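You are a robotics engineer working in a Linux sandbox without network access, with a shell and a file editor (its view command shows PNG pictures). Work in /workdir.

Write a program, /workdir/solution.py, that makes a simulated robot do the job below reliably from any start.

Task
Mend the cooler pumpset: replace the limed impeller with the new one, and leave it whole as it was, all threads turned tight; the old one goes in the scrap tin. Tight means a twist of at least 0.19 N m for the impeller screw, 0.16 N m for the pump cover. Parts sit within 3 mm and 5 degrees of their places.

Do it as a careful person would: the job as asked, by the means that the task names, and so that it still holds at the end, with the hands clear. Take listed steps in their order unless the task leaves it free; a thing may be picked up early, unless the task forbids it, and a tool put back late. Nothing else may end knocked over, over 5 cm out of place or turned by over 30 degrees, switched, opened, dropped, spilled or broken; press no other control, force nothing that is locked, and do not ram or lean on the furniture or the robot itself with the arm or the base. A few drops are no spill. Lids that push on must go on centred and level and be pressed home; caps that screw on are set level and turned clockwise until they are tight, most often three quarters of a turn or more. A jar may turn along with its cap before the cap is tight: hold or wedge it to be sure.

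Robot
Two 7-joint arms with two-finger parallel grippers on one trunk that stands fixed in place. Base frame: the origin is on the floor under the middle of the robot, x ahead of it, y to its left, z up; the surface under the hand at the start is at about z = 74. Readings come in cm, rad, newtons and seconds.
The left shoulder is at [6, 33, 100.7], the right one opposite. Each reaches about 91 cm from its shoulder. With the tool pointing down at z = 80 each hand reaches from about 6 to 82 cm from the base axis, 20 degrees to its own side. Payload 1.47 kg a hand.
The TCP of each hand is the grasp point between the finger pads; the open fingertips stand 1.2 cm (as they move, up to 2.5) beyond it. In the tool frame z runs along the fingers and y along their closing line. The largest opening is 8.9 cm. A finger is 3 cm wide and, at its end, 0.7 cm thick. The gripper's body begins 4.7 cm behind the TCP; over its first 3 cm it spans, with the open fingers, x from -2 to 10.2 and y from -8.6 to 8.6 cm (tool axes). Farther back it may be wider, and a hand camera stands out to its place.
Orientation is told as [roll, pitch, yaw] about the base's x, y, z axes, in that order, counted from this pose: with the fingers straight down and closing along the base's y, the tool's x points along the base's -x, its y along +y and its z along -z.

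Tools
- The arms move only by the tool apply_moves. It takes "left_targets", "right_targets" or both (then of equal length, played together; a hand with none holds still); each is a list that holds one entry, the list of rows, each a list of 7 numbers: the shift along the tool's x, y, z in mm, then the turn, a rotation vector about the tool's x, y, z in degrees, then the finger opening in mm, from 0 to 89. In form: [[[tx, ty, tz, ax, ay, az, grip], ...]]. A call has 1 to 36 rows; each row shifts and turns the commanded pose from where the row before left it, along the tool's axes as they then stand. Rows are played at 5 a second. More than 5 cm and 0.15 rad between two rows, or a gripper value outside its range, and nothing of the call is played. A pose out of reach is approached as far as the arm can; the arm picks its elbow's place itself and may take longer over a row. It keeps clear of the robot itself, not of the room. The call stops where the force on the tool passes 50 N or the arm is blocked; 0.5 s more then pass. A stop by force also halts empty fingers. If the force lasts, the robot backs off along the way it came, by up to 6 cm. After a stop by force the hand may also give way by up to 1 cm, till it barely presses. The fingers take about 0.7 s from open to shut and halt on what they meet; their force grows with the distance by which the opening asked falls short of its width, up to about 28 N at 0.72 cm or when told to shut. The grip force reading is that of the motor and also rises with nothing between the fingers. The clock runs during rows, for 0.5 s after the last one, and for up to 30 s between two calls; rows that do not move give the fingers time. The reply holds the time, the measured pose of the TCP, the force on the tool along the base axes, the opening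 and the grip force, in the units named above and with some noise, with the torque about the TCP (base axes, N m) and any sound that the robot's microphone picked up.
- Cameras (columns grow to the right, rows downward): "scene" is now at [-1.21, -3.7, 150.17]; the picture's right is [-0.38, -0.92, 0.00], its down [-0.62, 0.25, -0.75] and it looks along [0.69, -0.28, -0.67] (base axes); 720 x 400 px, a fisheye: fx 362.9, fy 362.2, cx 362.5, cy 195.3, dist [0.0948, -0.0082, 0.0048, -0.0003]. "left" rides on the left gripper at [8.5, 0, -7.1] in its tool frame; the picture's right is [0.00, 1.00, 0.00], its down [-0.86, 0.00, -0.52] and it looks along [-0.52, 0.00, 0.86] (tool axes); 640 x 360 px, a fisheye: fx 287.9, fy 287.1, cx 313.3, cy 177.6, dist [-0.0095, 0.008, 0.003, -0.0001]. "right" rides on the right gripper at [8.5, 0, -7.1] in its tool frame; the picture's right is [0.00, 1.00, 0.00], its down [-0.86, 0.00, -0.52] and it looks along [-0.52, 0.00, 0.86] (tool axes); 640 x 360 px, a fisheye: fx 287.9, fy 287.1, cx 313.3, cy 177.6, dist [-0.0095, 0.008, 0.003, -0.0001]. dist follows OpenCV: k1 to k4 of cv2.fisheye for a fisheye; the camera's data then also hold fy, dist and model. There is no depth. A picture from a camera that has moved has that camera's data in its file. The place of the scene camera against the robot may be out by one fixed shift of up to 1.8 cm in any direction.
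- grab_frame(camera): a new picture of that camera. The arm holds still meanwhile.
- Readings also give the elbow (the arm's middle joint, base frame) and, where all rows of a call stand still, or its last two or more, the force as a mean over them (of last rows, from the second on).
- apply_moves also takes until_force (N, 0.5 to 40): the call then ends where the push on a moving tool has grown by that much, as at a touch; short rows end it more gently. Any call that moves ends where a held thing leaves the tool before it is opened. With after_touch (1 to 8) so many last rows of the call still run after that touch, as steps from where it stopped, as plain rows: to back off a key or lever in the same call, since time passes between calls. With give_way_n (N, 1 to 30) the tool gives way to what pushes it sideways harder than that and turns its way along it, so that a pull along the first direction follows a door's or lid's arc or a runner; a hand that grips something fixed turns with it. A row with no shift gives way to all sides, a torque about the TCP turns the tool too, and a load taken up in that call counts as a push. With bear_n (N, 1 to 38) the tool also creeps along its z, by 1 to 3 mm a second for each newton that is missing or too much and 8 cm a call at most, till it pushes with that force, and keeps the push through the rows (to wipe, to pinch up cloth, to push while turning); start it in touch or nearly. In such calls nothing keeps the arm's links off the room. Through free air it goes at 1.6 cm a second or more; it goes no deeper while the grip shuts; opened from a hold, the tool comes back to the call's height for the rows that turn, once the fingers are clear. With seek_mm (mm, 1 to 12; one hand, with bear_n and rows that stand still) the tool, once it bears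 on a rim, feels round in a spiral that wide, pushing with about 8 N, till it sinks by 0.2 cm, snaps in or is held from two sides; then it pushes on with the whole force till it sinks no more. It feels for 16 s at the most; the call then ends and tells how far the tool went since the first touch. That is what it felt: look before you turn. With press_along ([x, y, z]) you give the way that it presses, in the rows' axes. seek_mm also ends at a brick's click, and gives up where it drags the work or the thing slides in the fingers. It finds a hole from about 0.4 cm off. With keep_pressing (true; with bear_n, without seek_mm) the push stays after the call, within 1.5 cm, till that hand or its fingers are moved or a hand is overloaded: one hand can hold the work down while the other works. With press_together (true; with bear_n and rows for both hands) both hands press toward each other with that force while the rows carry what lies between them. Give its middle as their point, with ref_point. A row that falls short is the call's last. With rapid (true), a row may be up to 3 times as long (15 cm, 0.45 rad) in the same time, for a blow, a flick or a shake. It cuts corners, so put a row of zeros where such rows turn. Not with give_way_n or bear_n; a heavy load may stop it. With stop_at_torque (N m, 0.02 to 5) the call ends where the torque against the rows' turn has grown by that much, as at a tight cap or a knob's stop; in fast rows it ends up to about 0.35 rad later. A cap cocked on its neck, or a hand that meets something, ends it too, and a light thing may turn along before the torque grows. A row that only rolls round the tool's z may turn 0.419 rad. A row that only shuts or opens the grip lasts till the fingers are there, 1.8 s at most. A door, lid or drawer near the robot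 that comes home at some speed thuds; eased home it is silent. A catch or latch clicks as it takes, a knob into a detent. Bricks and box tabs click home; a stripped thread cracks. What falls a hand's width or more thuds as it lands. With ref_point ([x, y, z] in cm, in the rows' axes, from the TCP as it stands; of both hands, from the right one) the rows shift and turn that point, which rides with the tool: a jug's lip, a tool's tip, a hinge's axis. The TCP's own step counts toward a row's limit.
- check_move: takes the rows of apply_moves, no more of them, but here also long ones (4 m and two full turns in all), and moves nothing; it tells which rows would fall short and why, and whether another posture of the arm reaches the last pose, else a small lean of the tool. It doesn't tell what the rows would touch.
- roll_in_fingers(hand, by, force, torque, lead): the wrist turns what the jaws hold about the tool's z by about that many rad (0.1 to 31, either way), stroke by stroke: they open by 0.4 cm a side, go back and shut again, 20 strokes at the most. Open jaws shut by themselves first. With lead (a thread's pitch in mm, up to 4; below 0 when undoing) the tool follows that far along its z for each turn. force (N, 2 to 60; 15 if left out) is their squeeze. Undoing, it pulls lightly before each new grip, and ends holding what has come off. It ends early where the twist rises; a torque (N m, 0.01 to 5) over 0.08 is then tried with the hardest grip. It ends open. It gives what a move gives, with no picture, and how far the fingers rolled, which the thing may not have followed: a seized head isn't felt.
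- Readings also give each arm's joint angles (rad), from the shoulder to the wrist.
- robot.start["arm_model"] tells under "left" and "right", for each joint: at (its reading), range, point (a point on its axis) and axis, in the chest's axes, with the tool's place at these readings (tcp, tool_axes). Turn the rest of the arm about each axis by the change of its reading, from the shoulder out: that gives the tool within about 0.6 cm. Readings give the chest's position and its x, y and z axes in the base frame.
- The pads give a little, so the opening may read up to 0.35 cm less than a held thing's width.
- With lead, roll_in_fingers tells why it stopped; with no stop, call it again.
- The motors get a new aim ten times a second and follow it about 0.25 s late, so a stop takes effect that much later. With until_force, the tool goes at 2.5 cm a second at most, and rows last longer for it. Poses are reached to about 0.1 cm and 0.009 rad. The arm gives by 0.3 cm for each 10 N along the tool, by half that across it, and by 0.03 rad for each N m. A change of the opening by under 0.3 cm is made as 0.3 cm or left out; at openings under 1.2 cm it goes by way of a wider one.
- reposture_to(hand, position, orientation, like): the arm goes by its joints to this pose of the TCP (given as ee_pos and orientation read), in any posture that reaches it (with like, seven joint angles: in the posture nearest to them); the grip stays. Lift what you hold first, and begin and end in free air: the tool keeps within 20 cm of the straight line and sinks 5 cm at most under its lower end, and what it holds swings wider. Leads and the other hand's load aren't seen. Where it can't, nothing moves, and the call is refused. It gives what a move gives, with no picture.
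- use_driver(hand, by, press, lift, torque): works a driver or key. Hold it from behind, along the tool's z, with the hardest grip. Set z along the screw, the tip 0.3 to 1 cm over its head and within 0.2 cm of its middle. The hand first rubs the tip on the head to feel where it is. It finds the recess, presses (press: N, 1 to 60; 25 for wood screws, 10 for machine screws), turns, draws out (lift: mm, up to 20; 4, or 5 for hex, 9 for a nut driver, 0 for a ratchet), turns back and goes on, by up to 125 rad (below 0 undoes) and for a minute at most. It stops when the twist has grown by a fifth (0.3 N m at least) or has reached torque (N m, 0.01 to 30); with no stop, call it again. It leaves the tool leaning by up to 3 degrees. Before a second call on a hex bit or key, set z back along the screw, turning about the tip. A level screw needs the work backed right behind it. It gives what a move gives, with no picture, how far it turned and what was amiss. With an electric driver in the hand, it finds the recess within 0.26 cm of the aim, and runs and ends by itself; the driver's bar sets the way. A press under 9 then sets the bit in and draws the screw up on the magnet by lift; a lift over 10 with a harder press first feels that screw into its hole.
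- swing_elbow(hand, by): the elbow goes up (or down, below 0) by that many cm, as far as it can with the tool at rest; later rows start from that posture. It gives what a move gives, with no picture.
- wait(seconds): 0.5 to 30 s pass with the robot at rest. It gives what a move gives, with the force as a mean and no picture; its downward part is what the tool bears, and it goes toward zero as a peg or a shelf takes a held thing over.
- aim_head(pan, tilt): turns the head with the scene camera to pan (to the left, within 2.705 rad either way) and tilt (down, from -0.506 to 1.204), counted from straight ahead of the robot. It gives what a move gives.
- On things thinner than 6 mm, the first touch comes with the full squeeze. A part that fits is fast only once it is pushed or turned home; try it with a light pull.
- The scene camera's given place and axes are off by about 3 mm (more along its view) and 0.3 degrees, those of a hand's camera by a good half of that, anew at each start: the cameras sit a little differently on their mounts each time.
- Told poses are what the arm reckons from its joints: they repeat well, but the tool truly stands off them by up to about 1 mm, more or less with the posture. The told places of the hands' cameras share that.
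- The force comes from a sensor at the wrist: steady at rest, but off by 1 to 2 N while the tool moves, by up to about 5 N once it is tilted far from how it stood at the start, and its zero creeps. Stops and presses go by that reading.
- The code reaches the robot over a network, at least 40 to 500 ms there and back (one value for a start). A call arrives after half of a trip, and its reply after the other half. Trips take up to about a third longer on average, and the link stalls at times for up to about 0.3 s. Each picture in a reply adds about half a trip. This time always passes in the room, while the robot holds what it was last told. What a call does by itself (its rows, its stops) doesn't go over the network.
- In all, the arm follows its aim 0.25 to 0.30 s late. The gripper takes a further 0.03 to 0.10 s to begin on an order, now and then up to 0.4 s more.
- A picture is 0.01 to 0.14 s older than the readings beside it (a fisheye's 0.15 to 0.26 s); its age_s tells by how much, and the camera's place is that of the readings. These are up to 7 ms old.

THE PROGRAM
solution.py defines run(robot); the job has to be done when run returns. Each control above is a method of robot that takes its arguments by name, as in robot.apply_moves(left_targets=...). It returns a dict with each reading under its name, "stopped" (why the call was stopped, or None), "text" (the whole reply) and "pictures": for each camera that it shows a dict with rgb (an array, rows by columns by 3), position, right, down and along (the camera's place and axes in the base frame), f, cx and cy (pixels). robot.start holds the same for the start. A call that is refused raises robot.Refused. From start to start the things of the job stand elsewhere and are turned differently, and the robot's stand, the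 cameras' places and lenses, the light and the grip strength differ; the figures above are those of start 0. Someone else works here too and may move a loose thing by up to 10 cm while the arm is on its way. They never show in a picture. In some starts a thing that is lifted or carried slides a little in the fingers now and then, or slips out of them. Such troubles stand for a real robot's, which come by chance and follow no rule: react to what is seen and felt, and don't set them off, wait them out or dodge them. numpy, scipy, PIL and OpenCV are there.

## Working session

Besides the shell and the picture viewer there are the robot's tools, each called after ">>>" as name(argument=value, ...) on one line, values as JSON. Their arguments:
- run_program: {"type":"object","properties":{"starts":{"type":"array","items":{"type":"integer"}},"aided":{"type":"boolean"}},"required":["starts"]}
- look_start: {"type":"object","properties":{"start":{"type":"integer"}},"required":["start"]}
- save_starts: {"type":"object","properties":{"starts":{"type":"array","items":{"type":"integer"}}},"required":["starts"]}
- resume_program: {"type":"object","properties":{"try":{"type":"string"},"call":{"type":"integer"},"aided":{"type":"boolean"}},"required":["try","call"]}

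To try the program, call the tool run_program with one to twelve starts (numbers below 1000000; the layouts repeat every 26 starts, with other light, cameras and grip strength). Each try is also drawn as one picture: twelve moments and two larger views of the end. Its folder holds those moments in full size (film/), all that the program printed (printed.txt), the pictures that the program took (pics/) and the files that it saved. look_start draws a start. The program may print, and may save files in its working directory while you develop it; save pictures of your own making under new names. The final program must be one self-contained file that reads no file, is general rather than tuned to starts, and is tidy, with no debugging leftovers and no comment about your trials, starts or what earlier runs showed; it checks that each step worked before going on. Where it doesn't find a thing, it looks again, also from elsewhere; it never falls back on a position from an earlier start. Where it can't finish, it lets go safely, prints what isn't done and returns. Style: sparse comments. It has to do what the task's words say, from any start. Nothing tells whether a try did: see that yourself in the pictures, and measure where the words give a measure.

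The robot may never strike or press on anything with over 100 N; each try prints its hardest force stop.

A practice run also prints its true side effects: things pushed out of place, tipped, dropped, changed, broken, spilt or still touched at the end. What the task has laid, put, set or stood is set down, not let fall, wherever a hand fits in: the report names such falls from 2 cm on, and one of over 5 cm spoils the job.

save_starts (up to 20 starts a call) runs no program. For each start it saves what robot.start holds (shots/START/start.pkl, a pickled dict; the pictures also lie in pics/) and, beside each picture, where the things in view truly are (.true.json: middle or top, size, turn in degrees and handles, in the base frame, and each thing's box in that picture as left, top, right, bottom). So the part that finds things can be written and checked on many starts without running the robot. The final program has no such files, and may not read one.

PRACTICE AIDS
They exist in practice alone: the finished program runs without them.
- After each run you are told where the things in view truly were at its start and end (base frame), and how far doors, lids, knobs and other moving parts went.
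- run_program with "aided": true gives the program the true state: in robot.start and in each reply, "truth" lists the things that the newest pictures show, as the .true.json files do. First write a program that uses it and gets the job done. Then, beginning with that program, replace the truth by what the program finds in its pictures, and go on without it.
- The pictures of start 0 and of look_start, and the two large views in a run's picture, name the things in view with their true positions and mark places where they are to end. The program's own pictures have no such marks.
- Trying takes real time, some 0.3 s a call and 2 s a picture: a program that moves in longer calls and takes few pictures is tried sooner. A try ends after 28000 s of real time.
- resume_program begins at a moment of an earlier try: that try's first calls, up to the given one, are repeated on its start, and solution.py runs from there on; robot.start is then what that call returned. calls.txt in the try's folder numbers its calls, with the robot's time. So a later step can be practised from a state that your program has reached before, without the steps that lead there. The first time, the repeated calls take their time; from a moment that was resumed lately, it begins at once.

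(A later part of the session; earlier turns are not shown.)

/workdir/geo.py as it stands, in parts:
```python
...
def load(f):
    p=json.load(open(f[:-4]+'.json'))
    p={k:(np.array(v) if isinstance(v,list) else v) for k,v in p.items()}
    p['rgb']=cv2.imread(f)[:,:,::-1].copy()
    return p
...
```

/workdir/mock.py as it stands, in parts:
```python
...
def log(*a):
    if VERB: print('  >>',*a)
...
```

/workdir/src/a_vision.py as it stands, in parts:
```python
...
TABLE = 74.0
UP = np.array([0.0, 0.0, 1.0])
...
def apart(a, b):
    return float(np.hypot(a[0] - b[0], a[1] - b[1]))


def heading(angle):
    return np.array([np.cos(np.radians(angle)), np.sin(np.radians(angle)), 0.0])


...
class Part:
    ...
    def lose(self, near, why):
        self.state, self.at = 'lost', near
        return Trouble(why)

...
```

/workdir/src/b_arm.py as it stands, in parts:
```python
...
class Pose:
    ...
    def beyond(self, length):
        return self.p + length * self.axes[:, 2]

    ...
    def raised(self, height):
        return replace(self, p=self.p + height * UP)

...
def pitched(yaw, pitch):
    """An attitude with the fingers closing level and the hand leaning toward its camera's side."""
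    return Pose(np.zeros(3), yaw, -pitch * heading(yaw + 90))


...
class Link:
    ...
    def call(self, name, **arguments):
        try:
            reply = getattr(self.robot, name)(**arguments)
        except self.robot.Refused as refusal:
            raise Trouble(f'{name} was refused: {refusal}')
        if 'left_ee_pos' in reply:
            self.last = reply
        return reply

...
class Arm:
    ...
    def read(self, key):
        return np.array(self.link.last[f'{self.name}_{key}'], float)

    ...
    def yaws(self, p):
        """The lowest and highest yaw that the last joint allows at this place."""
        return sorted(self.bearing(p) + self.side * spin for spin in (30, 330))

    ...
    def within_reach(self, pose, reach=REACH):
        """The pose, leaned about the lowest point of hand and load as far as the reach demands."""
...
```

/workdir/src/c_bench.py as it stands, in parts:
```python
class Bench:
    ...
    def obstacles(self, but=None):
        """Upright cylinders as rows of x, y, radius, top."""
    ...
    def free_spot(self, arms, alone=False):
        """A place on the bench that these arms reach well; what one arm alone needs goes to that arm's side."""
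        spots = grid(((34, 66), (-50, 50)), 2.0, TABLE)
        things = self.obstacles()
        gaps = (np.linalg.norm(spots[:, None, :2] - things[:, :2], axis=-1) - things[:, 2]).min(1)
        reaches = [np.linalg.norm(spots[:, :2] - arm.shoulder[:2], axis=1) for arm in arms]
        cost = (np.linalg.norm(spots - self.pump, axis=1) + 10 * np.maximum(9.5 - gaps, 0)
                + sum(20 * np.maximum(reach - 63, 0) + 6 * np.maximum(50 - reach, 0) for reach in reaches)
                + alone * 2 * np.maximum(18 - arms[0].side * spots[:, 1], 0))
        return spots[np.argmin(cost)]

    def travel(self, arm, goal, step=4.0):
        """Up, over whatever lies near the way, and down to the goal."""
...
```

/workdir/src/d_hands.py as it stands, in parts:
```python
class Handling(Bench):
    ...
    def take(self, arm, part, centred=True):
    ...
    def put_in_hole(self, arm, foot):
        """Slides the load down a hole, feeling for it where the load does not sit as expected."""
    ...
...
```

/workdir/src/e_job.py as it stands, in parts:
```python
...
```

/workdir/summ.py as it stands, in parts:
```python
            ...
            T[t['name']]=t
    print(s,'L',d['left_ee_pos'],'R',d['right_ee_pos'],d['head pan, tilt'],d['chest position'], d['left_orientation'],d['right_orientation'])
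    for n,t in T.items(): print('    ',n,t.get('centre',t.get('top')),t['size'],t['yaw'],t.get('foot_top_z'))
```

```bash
            gap = arm.lower(trial, force=6.0, step=0.3, past=0.6, short=1.2)
            if gap > 0.3 * part.entry:
                arm.go(None, None, None, bear_n=5, seek_mm=5, press_along=(-UP @ trial.axes).tolist())
                gap = arm.lower(replace(arm.aim, p=np.append(arm.aim.p[:2], pose.p[2])), force=6.0, step=0.3, past=0.6, short=1.2)
            log('hole', part.name, shift, gap)
            if gap < 0.6 * part.entry:
                return self.let_go(arm, foot)
        raise Trouble(f'the {part.name} does not go into its hole')

    def put_away(self, arm):
        part, slant = arm.load.part, arm.load.slant
        stands = abs(slant + np.clip(-slant, *self.PITCHES)) <= self.leeway(part)
        if part is self.driver and stands:
            self.put_in_hole(arm, self.holster)
        elif part is self.screw and stands:
            self.put_in_hole(arm, self.old.at + (part.seat - self.old.seat) * UP)
        elif part in (self.strainer, self.cover) and arm is self.worker:
            self.put(arm, self.free_spot([arm], alone=True))
        else:
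            self.put(arm, self.free_spot(self.arms if part is self.old else [arm, self.worker]))

    def shift(self, part):
        """Moves a part to where there is room round it."""
        arm = min(self.arms, key=lambda one: self.plan_grip(one, part, 0)[0] + (one is not self.worker))
        self.take(arm, part, centred=False)
        self.put_away(arm)

    def recover(self, part):
        foot, axis = self.find(part)
        if axis[2] < 0.95 or part is self.driver and apart(foot, self.holster) > 2:
            self.put_away(self.take_across(part, foot, axis))
        elif part is self.driver:
            part.state, part.at = 'laid', self.holster
        elif np.linalg.norm(foot - self.seat(part)) < 1.2:
            part.state = 'fitted'
        else:
            part.state, part.at = 'laid', foot + part.middle * (axis - UP)
            if part.at[2] < TABLE + 0.8:
                part.at[2] = TABLE
            else:
                self.shift(part)

    def clear_up(self):
        """Empties the hands and gets back whatever is lost."""
        for arm in self.arms:
            if arm.load and arm.load.part.state != 'fitted':
                self.put_away(arm)
            elif arm.opening == 0 and arm.width > 0.3:
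                arm.release()
        for part in self.parts:
            for _ in range(4):
                if part.state == 'lost':
                    self.recover(part)
            if part.state == 'lost':
                raise Trouble(f'the {part.name} does not come upright')
EOF
cat > src/e_job.py <<'EOF'


class Job(Handling):
    """The steps of the repair. Each may leave a part in the hand, and each can be begun again after trouble."""

    def over_seat(self, part, height=0.0, below_top_yaw=0.0):
        yaw = self.worker.yaws(self.pump)[1] - below_top_yaw
        return Pose(self.seat(part) + (part.grip + height) * UP, yaw)

    def hover(self, part, below_top_yaw):
        self.worker.opening = part.width + 1.6
        self.travel(self.worker, self.over_seat(part, part.height - part.grip + 4.4, below_top_yaw))

    def feel_top(self, part):
        """How far the part stands proud of its seat, felt with the shut fingertips."""
        arm = self.worker
        pose = Pose(self.seat(part) + (part.height + 2.44) * UP, arm.aim.yaw)
        arm.go(pose.raised(1.0), None, 0.0, step=2.0)
        proud = arm.lower(pose, force=2.0, step=0.12, past=0.8, short=part.rest + 0.2)
        arm.go(pose.raised(proud + 0.6))
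        log('top', part.name, proud)
        if not -0.5 < proud < part.rest + 0.3:
            raise part.lose(self.seat(part) + part.middle * UP, f'the {part.name} does not sit on the pump')
        return proud

    def pinch(self, arm, pose):
        """Sets the fingertips down on the screw's flange and shuts them on its low head."""
        gap = arm.lower(pose, force=2.0, step=0.08, past=0.35, short=0.3)
        arm.go(arm.aim.raised(-0.05), 0.0)
        return gap

    def regrip(self, part, height, below_top_yaw):
        """Takes a new hold of a part on the pump; returns how high it stands."""
        arm, pose = self.worker, self.over_seat(part, height, below_top_yaw)
        if part is self.screw:
            lifted = replace(arm.aim, p=pose.p + 0.3 * UP)
            arm.go(1.35, lifted, replace(lifted, yaw=pose.yaw), None)
            height += self.pinch(arm, pose)
            log('screw height', height)
            return height
        moves = [part.width + 1.2, replace(arm.aim, yaw=pose.yaw)]
        if arm.z > pose.p[2] + 0.6:
            arm.go(*moves)
            moves = []
            if arm.lower(pose, force=5.0, step=0.5) > 0.4:
                raise part.lose(self.seat(part) + part.middle * UP, f'the fingers met something above the {part.name}')
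        self.shut(arm, part, *moves, pose, None)
        return height

    def stroke(self, part, angle, **options):
        """Turns the gripped part along its thread, clockwise if the angle is positive."""
        arm, start = self.worker, self.worker.aim
        goal = replace(start.raised(-part.thread * angle / 360), yaw=start.yaw - angle)
        stopped = arm.go(goal, empty=True, **options)
        return start.yaw - arm.pose.yaw, stopped

    def is_free(self, part):
        """Whether the gripped part follows a light pull."""
        arm = self.worker
        if not arm.holds(part.width):
            return False
        arm.go(arm.aim.raised(0.22), None, None, empty=True)
        if arm.read('force')[2] < -2.2 or not arm.holds(part.width):
            return False
        return not arm.go(arm.aim.raised(0.3), step=0.1, until_force=2.5) and arm.holds(part.width)

    def unscrew(self, part):
        """Turns the part back with the fingers; returns whether it came free."""
        self.hover(part, 300)
        height = max(self.feel_top(part), 0)
        for count in range(12):
            height = self.regrip(part, height, 300)
            if count >= 3 and height < 0.15:
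                break
            turned = -self.stroke(part, -300)[0] * self.worker.holds(part.width)
            height = min(height + turned / 360 * part.thread, part.rest)
            if height > 0.8 * part.rest and self.is_free(part):
                return True
        return False

    def lift_off(self, part, force):
        arm = self.worker
        self.hold(arm, part, arm.aim)
        clear = arm.within_reach(self.over_seat(part, part.entry + 0.2, arm.yaws(self.pump)[1] - arm.aim.yaw))
        if arm.go(clear, step=0.3, until_force=force):
            part.state = 'fitted'
            raise Trouble(f'the {part.name} does not come off')

    def insert(self, part):
        """Lowers the held part onto the pump, as far as it goes by itself."""
        arm, pose = self.worker, self.over_seat(part, part.rest)
        self.travel(arm, pose.raised(part.entry - part.rest + 1.0), step=3.0)
        gap = arm.lower(pose, force=2.5, step=0.08 * part.entry, past=0.9)
        log('insert', part.name, gap)
        if gap > 0.25:
            arm.go(None, None, None, bear_n=5, seek_mm=4)
            gap = arm.z - pose.p[2]
            log('seek', gap)
        if gap > 0.3:
            raise Trouble(f'the {part.name} does not go into its place')
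        part.state = 'fitted'

    def set_on(self, part):
        """Ends with the part resting on the pump and the fingers round it."""
        if part.state == 'fitted':
            self.hover(part, 0)
            self.regrip(part, part.rest, 0)
            return
        if self.plan_grip(self.worker, part, 90)[0] > 2:
            self.shift(part)
        self.take(self.worker, part)
        self.insert(part)

    def drive(self, angle, **options):
        """Works the screwdriver on the screw; returns why it stopped, if it did."""
        arm, part = self.right, self.driver
        self.take(arm, part)
        if arm.width > 3.27:
            self.flats += 90
            self.let_go(arm, self.holster)
            self.take(arm, part)
        self.holster = arm.aim.beyond(part.grip)
        arm.go(arm.within_reach(arm.aim.raised(part.entry + 0.7)), step=1.0)
        tip = self.seat(self.screw) + (self.screw.height + 0.65) * UP
        pose = arm.within_reach(Pose(tip + part.grip * UP, arm.yaws(tip)[1]), 63.5)
        self.travel(arm, pose.raised(1.0), step=3.0)
        arm.lower(pose, force=3.0, step=0.3, short=1.0)
        arm.go(replace(pose, p=np.append(pose.p[:2], arm.aim.p[2] + 0.6 * (arm.z > pose.p[2] + 0.15))), None)
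        reply = self.link.call('use_driver', hand=arm.name, by=np.radians(angle), press=10, lift=4, **options)
        arm.resync()
        arm.check_load()
        log('tip', arm.pose.beyond(part.grip) - self.seat(self.screw))
        return reply['stopped'] or ''

    def survey(self):
        views = self.overview()
        wanted = {self.strainer: TABLE + self.strainer.seat, self.driver: TABLE + 0.76, self.new: TABLE, self.tin: TABLE}
        for part, z in wanted.items():
            at, score = part.fit(views, BENCH, z)
            log('survey', part.name, at, score)
            if score > 0.3:
                part.at = at
        for part in wanted:
            if part.at is None:
                raise Trouble(f'the {part.name} is not to be seen')
        self.pump = self.strainer.at - self.strainer.seat * UP
        self.holster = self.driver.at
        self.worker = self.left if self.pump[1] > 2.0 else self.right

    def locate_pump(self):
        arm, part = self.worker, self.strainer
        part.at, arm.opening = self.seat(part), part.width + 2.6
        self.travel(arm, self.over_seat(part, 3.5, 90))
        self.sight(arm, part)
        self.pump = part.at - part.seat * UP
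        self.pump[2] += self.feel_top(part)
        for _ in range(3):
            pose = self.over_seat(part, 0, 90)
            arm.go(part.width + 2.0, replace(arm.aim, yaw=pose.yaw))
            if arm.lower(pose, force=5.0, step=0.5) > 0.4:
                raise Trouble('the fingers met something above the strainer')
            self.pump[:2] = self.centre(arm, part, pose).p[:2]
            log('pump', self.pump)
            if apart(self.pump, pose.p) < 0.2:
                break

    def remove_strainer(self):
        if self.strainer.state == 'fitted':
            if apart(self.worker.aim.p, self.pump) > 0.5 or self.worker.opening == 0:
                self.hover(self.strainer, 0)
            self.regrip(self.strainer, 0, 0)
            self.lift_off(self.strainer, 40)

    def remove_cover(self):
        if self.cover.state == 'fitted':
            if not self.unscrew(self.cover):
                raise Trouble('the cover does not come undone')
            self.lift_off(self.cover, 10)

    def loosen_screw(self):
        stopped = self.drive(-140)
        if stopped:
            raise Trouble(f'the screwdriver stopped: {stopped}')

    def remove_impeller(self):
        """The screw is undone with the fingers, and then rides off loose in the impeller's bore."""
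        arm, part = self.worker, self.old
        if part.state != 'fitted':
            return
        self.screw.state = 'fitted'
        if not self.unscrew(self.screw):
            self.loosen_screw()
            raise Trouble('the screw was still too tight for the fingers')
        arm.lower(replace(self.over_seat(self.screw, self.screw.rest), yaw=arm.aim.yaw), force=2.0, step=0.08, past=0.1)
        self.regrip(part, 0, 0)
        self.screw.state, self.screw.at = 'riding', None
        self.lift_off(part, 10)

    def fit_impeller(self):
        self.set_on(self.new)
        self.worker.release()
        if self.feel_top(self.new) > 0.15:
            raise self.new.lose(self.seat(self.new), 'the new impeller stands proud')

    def pick_screw(self):
        arm, part = self.worker, self.screw
        if self.plan_grip(arm, self.old, 90)[0] > 2:
            self.shift(self.old)
        for _ in range(4):
            pose, stood = self.plan_grip(arm, self.old, 90)[1], self.old.at
            if pose is None:
                raise Trouble('the screw is out of reach')
            arm.opening = 2.2
            self.travel(arm, pose.raised(6.0))
            if self.sight(arm, self.old):
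                break
        if apart(stood, self.old.at) < 0.3:
            self.old.at = stood
        pose = replace(pose, p=self.old.at + (part.seat - self.old.seat + part.grip) * UP)
        arm.go(pose.raised(1.5), step=2.0)
        arm.lower(pose.raised(0.08), force=3.0, step=0.3)
        pose.yaw += 90
        arm.go(0.9, 2.2, replace(arm.aim, yaw=pose.yaw), 0.9, 1.35, pose.raised(0.25), None)
        log('pinch', self.pinch(arm, pose)) if True else None
        if not arm.holds(part.width):
            raise Trouble('the fingers missed the screw')
        self.hold(arm, part, pose)
        arm.go(pose.raised(1.8), step=0.5)

    def fit_screw(self):
        arm, part = self.worker, self.screw
        if part.state == 'fitted':
            self.hover(part, 0)
            height = self.regrip(part, max(self.feel_top(part), 0), 0)
        else:
            self.pick_screw()
            self.insert(part)
            arm.go(arm.aim.raised(-0.05))
            arm.load, height = None, part.rest
        for _ in range(10):
            turned, stopped = self.stroke(part, 300, stop_at_torque=0.08)
            height = max(height - part.thread * turned / 360, 0)
            if stopped and height < 0.1:
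                break
            height = self.regrip(part, height, 0)
        arm.release()
        if self.feel_top(part) > 0.15:
            raise Trouble('the screw has not run in')

    def tighten_screw(self):
        stopped = self.drive(720, torque=0.38)
        if 'twist' not in stopped and 'torque' not in stopped:
            raise Trouble('the screw did not come tight')

    def fit_cover(self):
        part = self.cover
        self.set_on(part)
        done = 0.0
        for _ in range(8):
            angle, pace = (217, 23.5) if done < 600 else (140, 4.0)
            turned, tight = self.stroke(part, angle, roll=pace, stop_at_torque=0.28)
            done += turned
            if tight:
                break
            self.regrip(part, max(part.rest - part.thread * done / 360, 0), 0)
        log('cover', done)
        self.worker.release()
        if self.feel_top(part) > 0.12 or not tight:
            self.remove_cover()
            raise Trouble('the cover did not run down tight')

    def fit_strainer(self):
        arm, part = self.worker, self.strainer
        self.set_on(part)
        arm.go(arm.aim.raised(-3.4), step=0.15, until_force=36)
        arm.resync()
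        if self.is_free(part):
            raise Trouble('the strainer has not snapped on')
        arm.release()
        if self.feel_top(part) > 0.12:
            raise Trouble('the strainer stands proud')

    def scrap_old(self):
        part = self.old
        arm = min(self.arms, key=lambda one: apart(one.shoulder, self.tin.at))
        if self.plan_grip(arm, part, 0)[0] > 2 and apart(part.at, self.tin.at) > 7:
            self.shift(part)
        self.take(arm, part, centred=False)
        for _ in range(4):
            self.travel(arm, self.plan_put(arm, self.tin.at).raised(13.0), step=3.0)
            if self.sight(arm, self.tin):
                break
        self.put(arm, self.tin.at + 0.4 * UP)
        self.travel(arm, Pose(part.at + 13 * UP, arm.aim.yaw))
        self.sight(arm, part)
        if apart(part.at, self.tin.at) > 4.0:
            raise Trouble('the limed impeller is not in the tin')

    def stand_back(self):
        for arm in self.arms:
            if arm.opening == 0 and arm.width > 0.3:
                arm.release()
        if self.busy:
            self.park(self.busy)


def run(robot):
    job = Job(robot)
    steps = [job.survey, job.locate_pump, job.remove_strainer, job.remove_cover, job.loosen_screw,
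             job.remove_impeller, job.fit_impeller, job.fit_screw, job.tighten_screw, job.fit_cover,
             job.fit_strainer, job.scrap_old, job.stand_back]
    failures = 0
    while steps and failures < 6:
        try:
            job.clear_up()
            log('STEP', steps[0].__name__)
            steps[0]()
            steps, failures = steps[1:], 0
        except Trouble as trouble:
            print(f'Trouble: {trouble}.')
            log('TROUBLE', trouble)
            failures += 1
    if steps:
        print('Not done:', ', '.join(step.__name__.replace('_', ' ') for step in steps[:-1]))
EOF
sed -i "s/        log('pinch', self.pinch(arm, pose)) if True else None/        self.pinch(arm, pose)/" src/e_job.py
sed -i 's/^from dataclasses import dataclass, field, replace/from dataclasses import dataclass, field, replace\nfrom itertools import product/' src/a_vision.py
rm src/c_job.py
cat > mk.sh <<'EOF'
cat src/a_vision.py src/b_arm.py src/c_bench.py src/d_hands.py src/e_job.py $1 src/z_dev.py > solution.py
python3 -c "import ast;ast.parse(open('solution.py').read())"
EOF
sed -i "s/\['a_vision.py','b_arm.py','c_job.py'\]/['a_vision.py','b_arm.py','c_bench.py','d_hands.py','e_job.py']/" mock.py
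python3 - <<'EOF'
s=open('/workdir/mock.py').read()
s=s.replace("Part.fit=fit\n","""Part.fit=fit
Job.is_free=lambda s,p: p is not s.strainer
_ft=Job.feel_top
def ft(s,p):
    try: _ft(s,p)
    except Trouble: p.state='fitted'
    return 0.0
Job.feel_top=ft
Job.pinch=lambda s,a,p:(a.go(p,0.0),0.0)[1]
_st=Job.stroke
def st(s,p,a,**o):
    t,_=_st(s,p,a,**o); return t,(a==140 or p is s.screw)
Job.stroke=st
""").replace("s.w[h]=r[6]/10 if r[6]>0 else s.want","s.w[h]=r[6]/10 if r[6]>0 else 0.0")
s=s.replace("print(s,'t %.0f","print(s,[tuple(np.int32(p.at[:2]).tolist()) for p in (JOB.cover,JOB.new)],JOB.spots,'t %.0f")
s=s.replace("global JOB; JOB=self; ji(self,r)","global JOB; JOB=self; ji(self,r); self.spots=[]")
s=s.replace("ji=Job.__init__","""_fs=Job.free_spot
def fs(s,*a,**k):
    p=_fs(s,*a,**k); s.spots.append((int(p[0]),int(p[1]))); return p
Job.free_spot=fs
ji=Job.__init__""").replace("[tuple(np.int32(p.at[:2]).tolist()) for p in (JOB.cover,JOB.new)],","np.int32(TR['new impeller'][:2]),")
open('/workdir/mock.py','w').write(s)
EOF
time python3 mock.py
```

```text
0 [ 43 -19] [(56, -24), (58, -38), (48, -4)] t 517 calls 167 pics 13 stretch 63.56 j7 2.62 
1 [ 47 -23] [(58, -28), (58, -42), (48, -6)] t 524 calls 170 pics 13 stretch 61.77 j7 2.62 
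2 [ 51 -17] [(56, -30), (66, -40), (48, 0)] t 522 calls 167 pics 13 stretch 64.28 j7 2.62 
3 [ 52 -19] [(56, -30), (62, -42), (48, -4)] t 517 calls 167 pics 13 stretch 63.56 j7 2.62 
4 [51  1] [(56, 22), (54, 48), (52, -10)] t 536 calls 170 pics 13 stretch 63.87 j7 2.88 
5 [ 45 -19] [(56, -24), (58, -38), (48, -4)] t 519 calls 167 pics 13 stretch 63.56 j7 2.62 
6 [ 60 -24] [(56, -36), (64, -48), (48, -6), (54, 6)] t 554 calls 180 pics 14 stretch 61.77 j7 2.90 
7 [ 59 -23] [(56, -34), (64, -48), (48, -6), (54, 6)] t 552 calls 180 pics 14 stretch 61.77 j7 2.62 
8 [ 76 -12] [(56, -24), (58, -38), (48, -4), (50, 8)] t 538 calls 174 pics 14 stretch 64.38 j7 2.62 
9 [ 53 -20] [(58, -32), (50, -8), (48, 6)] t 522 calls 167 pics 13 stretch 64.40 j7 2.62 
10 [53 -7] [(54, 20), (66, 22), (48, 4)] t 529 calls 170 pics 13 stretch 63.87 j7 2.62 
11 [ 49 -18] [(56, -28), (58, -42), (48, -6)] t 524 calls 170 pics 13 stretch 61.77 j7 2.62 
12 [ 70 -17] [(56, -24), (58, -38), (48, -4), (50, 8)] t 538 calls 174 pics 14 stretch 63.56 j7 2.62 
13 [ 77 -19] [(56, -28), (58, -42), (48, -6), (54, 6)] t 545 calls 177 pics 14 stretch 64.39 j7 2.62 
14 [ 56 -22] [(56, -34), (50, -10), (48, 2)] t 529 calls 170 pics 13 stretch 63.56 j7 2.62 
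15 [ 56 -28] [(58, -42), (50, -10), (44, 0)] t 528 calls 170 pics 13 stretch 61.77 j7 2.62 
16 [47 -6] [(50, 10), (64, 48), (52, 0)] t 533 calls 170 pics 13 stretch 63.87 j7 2.62 
17 [ 57 -18] [(58, -30), (62, -44), (54, -6), (54, -18)] t 540 calls 177 pics 14 stretch 64.38 j7 2.62 
18 [ 51 -24] [(58, -34), (50, -10), (48, 4)] t 521 calls 167 pics 13 stretch 64.28 j7 2.62 
19 [ 54 -11] [(56, -28), (58, -42), (50, 0), (50, 12)] t 545 calls 177 pics 14 stretch 64.39 j7 2.89 
20 [50 -6] [(56, -18), (58, -32), (48, 6), (48, -6)] t 531 calls 174 pics 14 stretch 64.28 j7 2.62 
21 [ 70 -23] [(56, -28), (58, -42), (48, -6), (54, 6)] t 544 calls 177 pics 14 stretch 61.77 j7 2.62 
22 [ 72 -18] [(56, -24), (58, -38), (48, -4)] t 521 calls 167 pics 13 stretch 64.37 j7 2.62 
23 [ 71 -21] [(56, -28), (58, -42), (48, -6), (54, 6)] t 555 calls 180 pics 14 stretch 64.39 j7 2.62 
24 [ 38 -13] [(56, -18), (58, -32), (48, 0)] t 520 calls 167 pics 13 stretch 64.28 j7 2.62 
25 [50 -6] [(56, -28), (58, -42), (54, 6)] t 522 calls 170 pics 13 stretch 64.39 j7 2.62 
real	0m20.259s
user	0m18.855s
sys	0m0.219s
```

```bash
cd /workdir && python3 - <<'EOF'
s=open('src/c_bench.py').read()
s=s.replace("10 * np.maximum(9.5 - gaps, 0)","10 * np.maximum(9.0 - gaps, 0)").replace("alone * 2 * np.maximum(18 - arms[0].side * spots[:, 1], 0)","alone * np.maximum(16 - arms[0].side * spots[:, 1], 0)")
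open('src/c_bench.py','w').write(s)
s=open('src/d_hands.py').read()
s=s.replace('''            self.put_in_hole(arm, self.old.at + (part.seat - self.old.seat) * UP)
''','''            self.put_in_hole(arm, self.old.at + (part.seat - self.old.seat) * UP)
            part.state = 'riding'
''')
open('src/d_hands.py','w').write(s)
EOF
cat > src/t_tumble.py <<'EOF'


def run(robot):
    job = Job(robot)
    rng = np.random.default_rng(int(abs(robot.start['left_ee_pos'][0] * 1000 + robot.start['right_ee_pos'][2] * 37000)))

    def persist(step):
        for _ in range(4):
            try:
                job.clear_up()
                return step()
            except Trouble as t:
                log('TROUBLE', t)
                print('Trouble', t)
        for p in job.parts:
            if p.state == 'lost':
                print('GONE', p.name); log('GONE', p.name)
                p.state = 'gone'

    def drop(arm, spot, z, pitch):
        part = arm.load.part
        low, high = arm.yaws(spot)
        yaw = low + 150 + rng.uniform(-70, 70) if pitch else np.clip(arm.aim.yaw, low, high - 60)
        pose = replace(pitched(yaw, pitch), p=np.array([spot[0], spot[1], z]))
        job.travel(arm, pose)
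        log('DROP', part.name)
        arm.go(min(arm.width + 3, 8.9), None, None, None, None, None)
        part.lose(np.append(spot[:2], TABLE + 2), '')

    def open_place(arm):
        for _ in range(500):
            p = np.array([rng.uniform(48, 66), rng.uniform(-45, 30), TABLE])
            th = job.obstacles()
            if (np.linalg.norm(p[:2] - th[:, :2], axis=1) - th[:, 2]).min() > 6 and 52 < apart(p, arm.shoulder) < 63:
                return p

    def new():
        arm = job.right
        job.take(arm, job.new, centred=False)
        drop(arm, open_place(arm), 86, -85)

    def driver():
        arm = job.right
        job.take(arm, job.driver)
        job.holster = arm.aim.beyond(job.driver.grip)
        arm.go(arm.within_reach(arm.aim.raised(5.2)), step=1.0)
        drop(arm, open_place(arm), 95, 0)

    def off(step, part):
        def go():
            step()
            arm = job.worker
            if arm.load:
                if rng.random() < 0.5:
                    d = heading(rng.uniform(150, 260) * -arm.side) * rng.uniform(2, 9)
                    drop(arm, job.pump + d, TABLE + 21 + part.grip, 0)
                else:
                    drop(arm, open_place(arm), 90, -80)
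        return go

    for step in (job.survey, job.locate_pump, new, driver, off(job.remove_strainer, job.strainer), off(job.remove_cover, job.cover), job.stand_back):
        persist(step)
EOF
sh mk.sh src/t_tumble.py; python3 mock.py | awk '{print}' | cut -c1-90 | head -26 | tail -24
```

```text
2 [ 51 -17] [(50, -6), (56, -28), (50, 8)] t 521 calls 167 pics 13 stretch 64.28 j7 2.62 
3 [ 52 -19] [(50, -8), (56, -30), (50, 6)] t 518 calls 167 pics 13 stretch 63.56 j7 2.62 
4 [51  1] [(56, 22), (50, 12), (52, -10)] t 535 calls 170 pics 13 stretch 63.87 j7 2.88 
5 [ 45 -19] [(56, -22), (50, -8), (48, 4)] t 518 calls 167 pics 13 stretch 63.56 j7 2.88 
6 [ 60 -24] [(50, -10), (56, -36), (52, 4)] t 534 calls 173 pics 13 stretch 61.77 j7 2.88 
7 [ 59 -23] [(50, -10), (56, -34), (52, 4), (40, 4)] t 550 calls 180 pics 14 stretch 61.77
8 [ 76 -12] [(56, -22), (50, -8), (50, 4), (46, 14)] t 537 calls 174 pics 14 stretch 64.38
9 [ 53 -20] [(50, -8), (58, -30), (50, 6)] t 523 calls 167 pics 13 stretch 64.40 j7 2.62 
10 [53 -7] [(54, 20), (50, 8), (44, -2)] t 531 calls 170 pics 13 stretch 63.87 j7 2.62 
11 [ 49 -18] [(58, -28), (50, -8), (52, 4)] t 524 calls 170 pics 13 stretch 61.77 j7 2.62 
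12 [ 70 -17] [(56, -22), (50, -8), (50, 4), (46, 14)] t 537 calls 174 pics 14 stretch 63.5
13 [ 77 -19] [(58, -28), (50, -10), (52, 4), (40, 4)] t 544 calls 177 pics 14 stretch 64.3
14 [ 56 -22] [(50, -8), (56, -34), (48, 4)] t 520 calls 167 pics 13 stretch 63.56 j7 2.62 
15 [ 56 -28] [(50, -10), (58, -40), (44, 2)] t 526 calls 170 pics 13 stretch 61.77 j7 2.62
16 [47 -6] [(50, 8), (54, 18), (54, 0), (50, -6), (54, 18)] t 569 calls 184 pics 15 stretc
17 [ 57 -18] [(58, -30), (54, -8), (56, 4), (62, -42)] t 545 calls 177 pics 14 stretch 64.
18 [ 51 -24] [(50, -8), (58, -16), (50, 6)] t 520 calls 167 pics 13 stretch 64.28 j7 2.62 
19 [ 54 -11] [(58, -28), (58, -42), (50, 0), (50, 12)] t 545 calls 177 pics 14 stretch 64.
20 [50 -6] [(58, -18), (58, -32), (50, 4)] t 519 calls 167 pics 13 stretch 64.28 j7 2.62 
21 [ 70 -23] [(58, -28), (50, -10), (52, 4), (40, 4)] t 544 calls 177 pics 14 stretch 61.7
22 [ 72 -18] [(56, -22), (50, -8), (50, 4)] t 519 calls 167 pics 13 stretch 64.37 j7 2.88 
23 [ 71 -21] [(58, -28), (50, -10), (52, 4), (40, 4)] t 545 calls 177 pics 14 stretch 64.3
24 [ 38 -13] [(58, -18), (50, -8), (50, 4)] t 517 calls 167 pics 13 stretch 64.28 j7 2.62 
25 [50 -6] [(58, -28), (58, -42), (52, 4)] t 522 calls 170 pics 13 stretch 64.39 j7 2.62 
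```

>>> run_program(starts=[0,1,4,9,17,24], aided=true)

```text
start 0: the program ran to its end; ended at 1049 s after 506 calls; force stops 0; side effects: none; picture: runs/020_start0/film.png
truly, at the start (base frame, cm): new impeller middle [43.8, -19.0, 75.4], turned -116.0 degrees; pump cover middle [65.0, -5.0, 90.6], turned -90.0 degrees; pump strainer middle [65.0, -5.0, 91.3], turned -90.0 degrees; kpump scrap top [58.8, 13.2, 74.4], turned -75.0 degrees
truly, at the end (base frame, cm): new impeller middle [49.9, -3.6, 75.4], turned 52.0 degrees; pump cover middle [65.0, -5.0, 90.6], turned -90.0 degrees; pump strainer middle [65.0, -5.0, 91.3], turned -90.0 degrees; kpump scrap top [58.8, 13.2, 74.4], turned -75.0 degrees
Trouble the new impeller does not come upright
Trouble the screwdriver is not to be found
Trouble the screwdriver is not to be found
Trouble the screwdriver is not to be found
Trouble the screwdriver is not to be found
GONE screwdriver
Trouble the cover does not sit on the pump
Trouble the cover is not to be found
Trouble the cover is not to be found
Trouble the cover is not to be found
GONE cover

start 1: the program ran to its end; ended at 1025 s after 495 calls; force stops 0; side effects: none; picture: runs/020_start1/film.png
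truly, at the start (base frame, cm): new impeller middle [47.8, -23.1, 75.4], turned 95.0 degrees; pump cover middle [65.0, -10.0, 90.6], turned -90.0 degrees; pump strainer middle [65.0, -10.0, 91.3], turned -90.0 degrees; kpump scrap top [60.7, 18.5, 74.4], turned -53.0 degrees
truly, at the end (base frame, cm): new impeller middle [50.3, -7.7, 75.4], turned -62.0 degrees; pump cover middle [65.0, -10.0, 90.6], turned -90.0 degrees; pump strainer middle [65.0, -10.0, 91.3], turned -90.0 degrees; kpump scrap top [60.7, 18.5, 74.4], turned -53.0 degrees; stubby screwdriver middle [69.4, -36.9, 79.5], turned 0.0 degrees; scrap tin middle [60.7, 18.5, 75.6], turned -53.0 degrees
Trouble the screwdriver is not to be found
Trouble the screwdriver is not to be found
Trouble the screwdriver is not to be found
Trouble the screwdriver is not to be found
GONE screwdriver
Trouble the cover does not sit on the pump
Trouble the cover is not to be found
Trouble the cover is not to be found
Trouble the cover is not to be found
GONE cover

start 4: the program ran to its end; ended at 361 s after 147 calls; force stops 0; side effects: none; picture: runs/020_start4/film.png
truly, at the start (base frame, cm): new impeller middle [51.9, 1.9, 75.4], turned 11.0 degrees; pump cover middle [65.0, 5.0, 90.6], turned -90.0 degrees; pump strainer middle [65.0, 5.0, 91.3], turned -90.0 degrees; kpump scrap top [67.1, 35.5, 74.4], turned -121.0 degrees
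truly, at the end (base frame, cm): new impeller middle [40.1, 23.5, 75.4], turned 25.0 degrees; pump cover middle [65.0, 5.0, 90.6], turned -90.0 degrees; pump strainer middle [65.0, 5.0, 91.3], turned -90.0 degrees; kpump scrap top [67.1, 35.5, 74.4], turned -121.0 degrees; scrap tin middle [67.1, 35.5, 75.6], turned -121.0 degrees
Trouble the new impeller does not come upright
Trouble the new impeller does not come down
Trouble the new impeller slipped out of the fingers
Trouble the right arm did not get where it should
GONE new impeller
Trouble the right arm did not get where it should
Trouble the right arm did not get where it should
Trouble the right arm did not get where it should
Trouble the right arm did not get where it should
Trouble the right arm did not get where it should
Trouble the right arm did not get where it should
Trouble the right arm did not get where it should
Trouble the right arm did not get where it should
Trouble the right arm did not get where it should
Trouble the right arm did not get where it should
Trouble the right arm did not get where it should
Trouble the right arm did not get where it should

start 9: the program ran to its end; ended at 920 s after 492 calls; force stops 0; side effects: none; picture: runs/020_start9/film.png
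truly, at the start (base frame, cm): new impeller middle [53.0, -20.1, 75.4], turned -168.0 degrees; pump cover middle [65.0, 0.0, 90.6], turned -90.0 degrees; pump strainer middle [65.0, 0.0, 91.3], turned -90.0 degrees; kpump scrap top [74.1, 22.4, 74.4], turned -123.0 degrees
truly, at the end (base frame, cm): new impeller middle [62.8, -55.9, 75.4], turned -106.0 degrees; pump cover middle [65.0, 0.0, 90.6], turned -90.0 degrees; pump strainer middle [65.0, 0.0, 91.3], turned -90.0 degrees; kpump scrap top [74.1, 22.4, 74.4], turned -123.0 degrees; stubby screwdriver middle [68.9, -27.2, 79.5], turned -117.0 degrees
Trouble the new impeller slipped out of the fingers
Trouble the screwdriver is not to be found
Trouble the screwdriver is not to be found
Trouble the screwdriver is not to be found
Trouble the screwdriver is not to be found
GONE screwdriver
Trouble the cover does not sit on the pump
Trouble the cover is not to be found
Trouble the cover is not to be found
Trouble the cover is not to be found
GONE cover

start 17: the program ran to its end; ended at 182 s after 84 calls; force stops 0; side effects: kpump driver is still touched; picture: runs/020_start17/film.png
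truly, at the start (base frame, cm): new impeller middle [57.2, -18.2, 75.4], turned -148.0 degrees; pump cover middle [70.0, -15.0, 90.6], turned -90.0 degrees; pump strainer middle [70.0, -15.0, 91.3], turned -90.0 degrees; kpump scrap top [73.9, 15.6, 74.4], turned -99.0 degrees
truly, at the end (base frame, cm): new impeller middle [49.4, -13.5, 75.4], turned 75.0 degrees; pump cover middle [70.0, -15.0, 90.6], turned -90.0 degrees; pump strainer middle [70.0, -15.0, 91.3], turned -90.0 degrees; kpump scrap top [73.9, 15.6, 74.4], turned -99.0 degrees; stubby screwdriver middle [40.0, 5.2, 75.4], turned 66.0 degrees; scrap tin middle [73.9, 15.6, 75.6], turned -99.0 degrees
Trouble the new impeller slipped out of the fingers
Trouble a place is out of reach of the left arm
Trouble a place is out of reach of the left arm
Trouble a place is out of reach of the left arm
Trouble a place is out of reach of the left arm
GONE screwdriver
Trouble a place is out of reach of the left arm
Trouble a place is out of reach of the left arm
Trouble a place is out of reach of the left arm
Trouble a place is out of reach of the left arm
Trouble a place is out of reach of the left arm
Trouble a place is out of reach of the left arm
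Trouble a place is out of reach of the left arm
Trouble a place is out of reach of the left arm

start 24: the program ran to its end; ended at 1092 s after 463 calls; force stops 0; side effects: none; picture: runs/020_start24/film.png
truly, at the start (base frame, cm): new impeller middle [38.5, -13.7, 75.4], turned 10.0 degrees; pump cover middle [65.0, 0.0, 90.6], turned -90.0 degrees; pump strainer middle [65.0, 0.0, 91.3], turned -90.0 degrees; kpump scrap top [69.0, 19.2, 74.4], turned -57.0 degrees
truly, at the end (base frame, cm): new impeller middle [49.8, 1.6, 75.4], turned 78.0 degrees; pump cover middle [65.0, 0.0, 90.6], turned -90.0 degrees; pump strainer middle [65.0, 0.0, 91.3], turned -90.0 degrees; kpump scrap top [69.0, 19.2, 74.4], turned -57.0 degrees
Trouble the screwdriver is not to be found
Trouble the screwdriver is not to be found
Trouble the screwdriver is not to be found
Trouble the screwdriver is not to be found
GONE screwdriver
Trouble the cover does not sit on the pump
Trouble the cover is not to be found
Trouble the cover is not to be found
Trouble the cover is not to be found
GONE cover
```

```bash
cd /workdir; for s in 0 1 9; do echo == $s; grep -E ">> (find|across|DROP|TROUBLE|put|hole|GONE)|T (new imp|stubby|pump str)" runs/020_start$s/log.txt | awk '/ T /{t=$0; next} {if (t!="" && $0 ~ /find|across/) print t; t=""; print}' | sed -E 's/ +/ /g; s/np.float64//g; s/array//g; s/rel \[.*//' | cut -c1-150 | awk '/TROUBLE the screwdriver is not|TROUBLE the cover/{n++} n<1 || /DROP|strainer/' | head -48; done
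```

```text
== 0
 >> DROP new impeller
 T new impeller [62.9, -18.3, 75.4] tilt 112 yaw 84.0 
 >> find new impeller [ 61.81 -37.98 76. ] None None 0.0
 >> find new impeller None [ 63.11 -17.5 73.9 ] [-0.06 -0.52 0.85] 0.79
 >> find new impeller [ 63.05 -18.02 74.75] [ 61.6 -18.23 75.88] [ 0.93 -0.1 -0.36] 0.77
 >> across new impeller 111.06 10.92 Pose(p=([ 62.02, -18.27, 76.92]), yaw=(-186.13301738244195), tilt=([ -2.14, -19.89, 0. ])) 131.06
 >> put new impeller [50. -4. 74.] -0.04
 T new impeller [51.3, -5.7, 75.4] tilt 112 yaw 39.0 
 >> find new impeller [50.43 -4.54 76.26] [50.48 -4.85 75.66] [ 0.58 -0.73 -0.37] 0.68
 >> across new impeller 111.56 5.0 Pose(p=([51.06, -5.58, 76.78]), yaw=(-231.74727545402374), tilt=([-0., -0., 0.])) 111.56
 >> put new impeller [50. -4. 74.] -0.22
 T new impeller [51.3, -5.5, 75.4] tilt 112 yaw 38.0 
 >> find new impeller [50.47 -4.6 76.15] [50.52 -4.58 75.61] [ 0.55 -0.74 -0.38] 0.69
 >> across new impeller 112.36 5.0 Pose(p=([51.07, -5.32, 76.72]), yaw=(-233.3095571900974), tilt=([-0., -0., 0.])) 112.36
 >> put new impeller [50. -4. 74.] -0.28
 T new impeller [51.1, -5.2, 75.4] tilt 112 yaw 35.0 
 >> find new impeller [50.43 -4.57 76.12] [50.4 -4.25 75.38] [ 0.52 -0.81 -0.25] 0.66
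 >> across new impeller 104.6 3.21 Pose(p=([51.2 , -5.49, 76.52]), yaw=(-237.26624723991995), tilt=([16.82, 10.81, -0. ])) 84.6
 >> put new impeller [50. -4. 74.] 0.3
 >> TROUBLE the new impeller does not come upright
 >> find new impeller [49.69 -3.72 76.03] [50. -3.76 74.04] [-0.09 0.05 0.99] 0.64
 >> DROP screwdriver
 T stubby screwdriver [59.4, -45.6, 75.6] tilt 0 yaw 99.0 
 >> find screwdriver [ 59.5 -42.34 76. ] [ 58.81 -41.31 74.8 ] [ 0.14 -0.98 0.11] 0.49
 >> find screwdriver [ 59.78 -48.21 75.54] [ 58.67 -41.28 74.69] [ 0.16 -0.98 0.12] 0.47
 >> across screwdriver 82.87 0.67 Pose(p=([ 59.86, -48.68, 77.07]), yaw=(-260.91398501609325), tilt=([19.75, 3.16, -0. ])) 62.87
 >> hole screwdriver 0 0.32
 >> find screwdriver [ 68.66 -31.69 82.34] [ 69.05 -32.43 74.86] [-0. 0.06 1. ] 0.35
 >> find screwdriver None [ 67.22 -31.29 73.72] [ 0.57 -0.14 0.81] 0.42
 >> find screwdriver [ 71.24 -32.28 79.36] None None 0.0
 >> find screwdriver None [ 65.79 -30.63 76.65] [ 0.87 -0.27 0.41] 0.36
 >> find screwdriver [ 71.89 -32.54 79.52] None None 0.0
 >> find screwdriver None [ 65.83 -32.39 77.41] [0.99 0.12 0.03] 0.31
 >> find screwdriver [ 72.77 -31.55 77.64] None None 0.0
 >> find screwdriver None [ 68.15 -31.48 84.23] [ 0.7 -0.21 -0.68] 0.34
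== 1
 >> DROP new impeller
 T new impeller [64.5, -21.7, 75.4] tilt 112 yaw -22.0 
 >> find new impeller [ 59.57 -36.26 76. ] [ 63.03 -22.18 75.88] [ 0.8 -0.6 -0.05] 0.6
 >> find new impeller [ 63.82 -22.78 75.82] [ 64.03 -22.92 75.66] [ 0.35 0.85 -0.39] 0.7
 >> across new impeller 112.97 9.03 Pose(p=([ 64.34, -22.19, 76.75]), yaw=(-292.4749135405656), tilt=([ 4.62, -1.91, -0. ])) -117.97
 >> put new impeller [50. -8. 74.] -0.23
 T new impeller [49.2, -10.0, 75.4] tilt 112 yaw 162.0 
 >> find new impeller [49.7 -8.7 76.04] [49.41 -8.9 75.85] [-0.29 -0.88 -0.39] 0.73
 >> across new impeller 112.89 3.29 Pose(p=([ 48.89, -10.48, 76.75]), yaw=(71.82676465185205), tilt=([28.5 , -9.36, -0. ])) 82.89
 >> put new impeller [50. -8. 74.] 0.21
 T new impeller [50.3, -7.7, 75.4] tilt 0 yaw -62.0 
 >> find new impeller [49.75 -8.09 75.94] [50.17 -7.76 73.59] [ 0.06 -0. 1. ] 0.69
 >> DROP screwdriver
 T stubby screwdriver [58.1, -32.4, 75.3] tilt 114 yaw 84.0 
 >> find screwdriver [ 59.93 -30.78 76. ] [ 59.09 -28.1 74.44] [-0.21 -0.96 0.17] 0.4
 >> find screwdriver [ 57.65 -34.84 75.62] [ 58.94 -27.83 76.04] [-0.19 -0.98 -0.03] 0.4
 >> find screwdriver None None None 0.0
 >> find screwdriver None [ 55.65 -40.57 77.7 ] [ 0.23 0.95 -0.21] 0.45
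 >> find screwdriver [ 57.28 -33.93 76.21] None None 0.0
 >> find screwdriver None None None 0.0
 >> find screwdriver None None None 0.0
 >> find screwdriver None None None 0.0
== 9
 >> TROUBLE the new impeller slipped out of the fingers
 T new impeller [36.1, -49.8, 75.4] tilt 112 yaw 0.0 
 >> find new impeller [ 56.07 -29.82 76. ] None None 0.0
 >> find new impeller None [ 36.17 -49.52 74.31] [ 0.01 -0.87 -0.49] 0.94
 >> find new impeller [ 36.18 -50.39 73.82] [ 36.06 -48.57 75.92] [ 0.01 -0.93 -0.36] 0.73
 >> across new impeller 110.84 3.25 Pose(p=([ 36.08, -50.85, 76.19]), yaw=(-89.67269146875265), tilt=([65. , 0.37, 0. ])) -45.84
 >> put new impeller [50. 0. 74.] 0.44
 T new impeller [50.3, 0.1, 75.4] tilt 0 yaw 4.0 
 >> find new impeller [50.04 0.33 76. ] [50.25 0.21 74.24] [-0.02 -0.02 1. ] 0.68
 >> DROP new impeller
 T new impeller [62.8, -55.9, 75.4] tilt 0 yaw -106.0 
 >> find new impeller [ 59.47 -37.56 76. ] [ 61.99 -54.93 76.08] [ 0.84 -0.17 -0.51] 0.65
 >> find new impeller [ 62.84 -55.1 75.57] [ 62.85 -55.85 74.19] [-0. 0.02 1. ] 0.75
 >> DROP screwdriver
 T stubby screwdriver [62.4, -38.0, 75.6] tilt 0 yaw -123.0 
 >> find screwdriver [ 61.1 -17.88 76. ] [ 60.35 -41.6 74.56] [0.5 0.85 0.18] 0.46
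 >> find screwdriver [ 63.87 -35.68 75.82] [ 60.13 -41.61 74.74] [0.53 0.83 0.16] 0.44
 >> across screwdriver 80.64 3.0 Pose(p=([ 64.43, -34.82, 77.01]), yaw=(-302.35257624207014), tilt=([-38.01, 24.08, 0. ])) -35.64
 >> hole screwdriver 0 0.4
 T stubby screwdriver [68.9, -27.2, 79.5] tilt 83 yaw -117.0 
 >> find screwdriver [ 68.72 -27.43 82.77] [ 69.02 -27.44 75.13] [0. 0.07 1. ] 0.34
 >> find screwdriver None [ 66.13 -26.85 86.28] [ 0.67 -0.02 -0.74] 0.37
 >> find screwdriver [ 70.84 -27. 81.11] None None 0.0
 >> find screwdriver None [ 71.85 -30.33 81.87] [-0.6 0.77 0.23] 0.33
 >> find screwdriver [ 67.67 -24.94 83.47] None None 0.0
 >> find screwdriver None None None 0.0
 >> find screwdriver None [ 66.72 -29.35 82.31] [ 0.85 0.3 -0.43] 0.28
 >> find screwdriver [ 72.68 -27.25 79.31] None None 0.0
```

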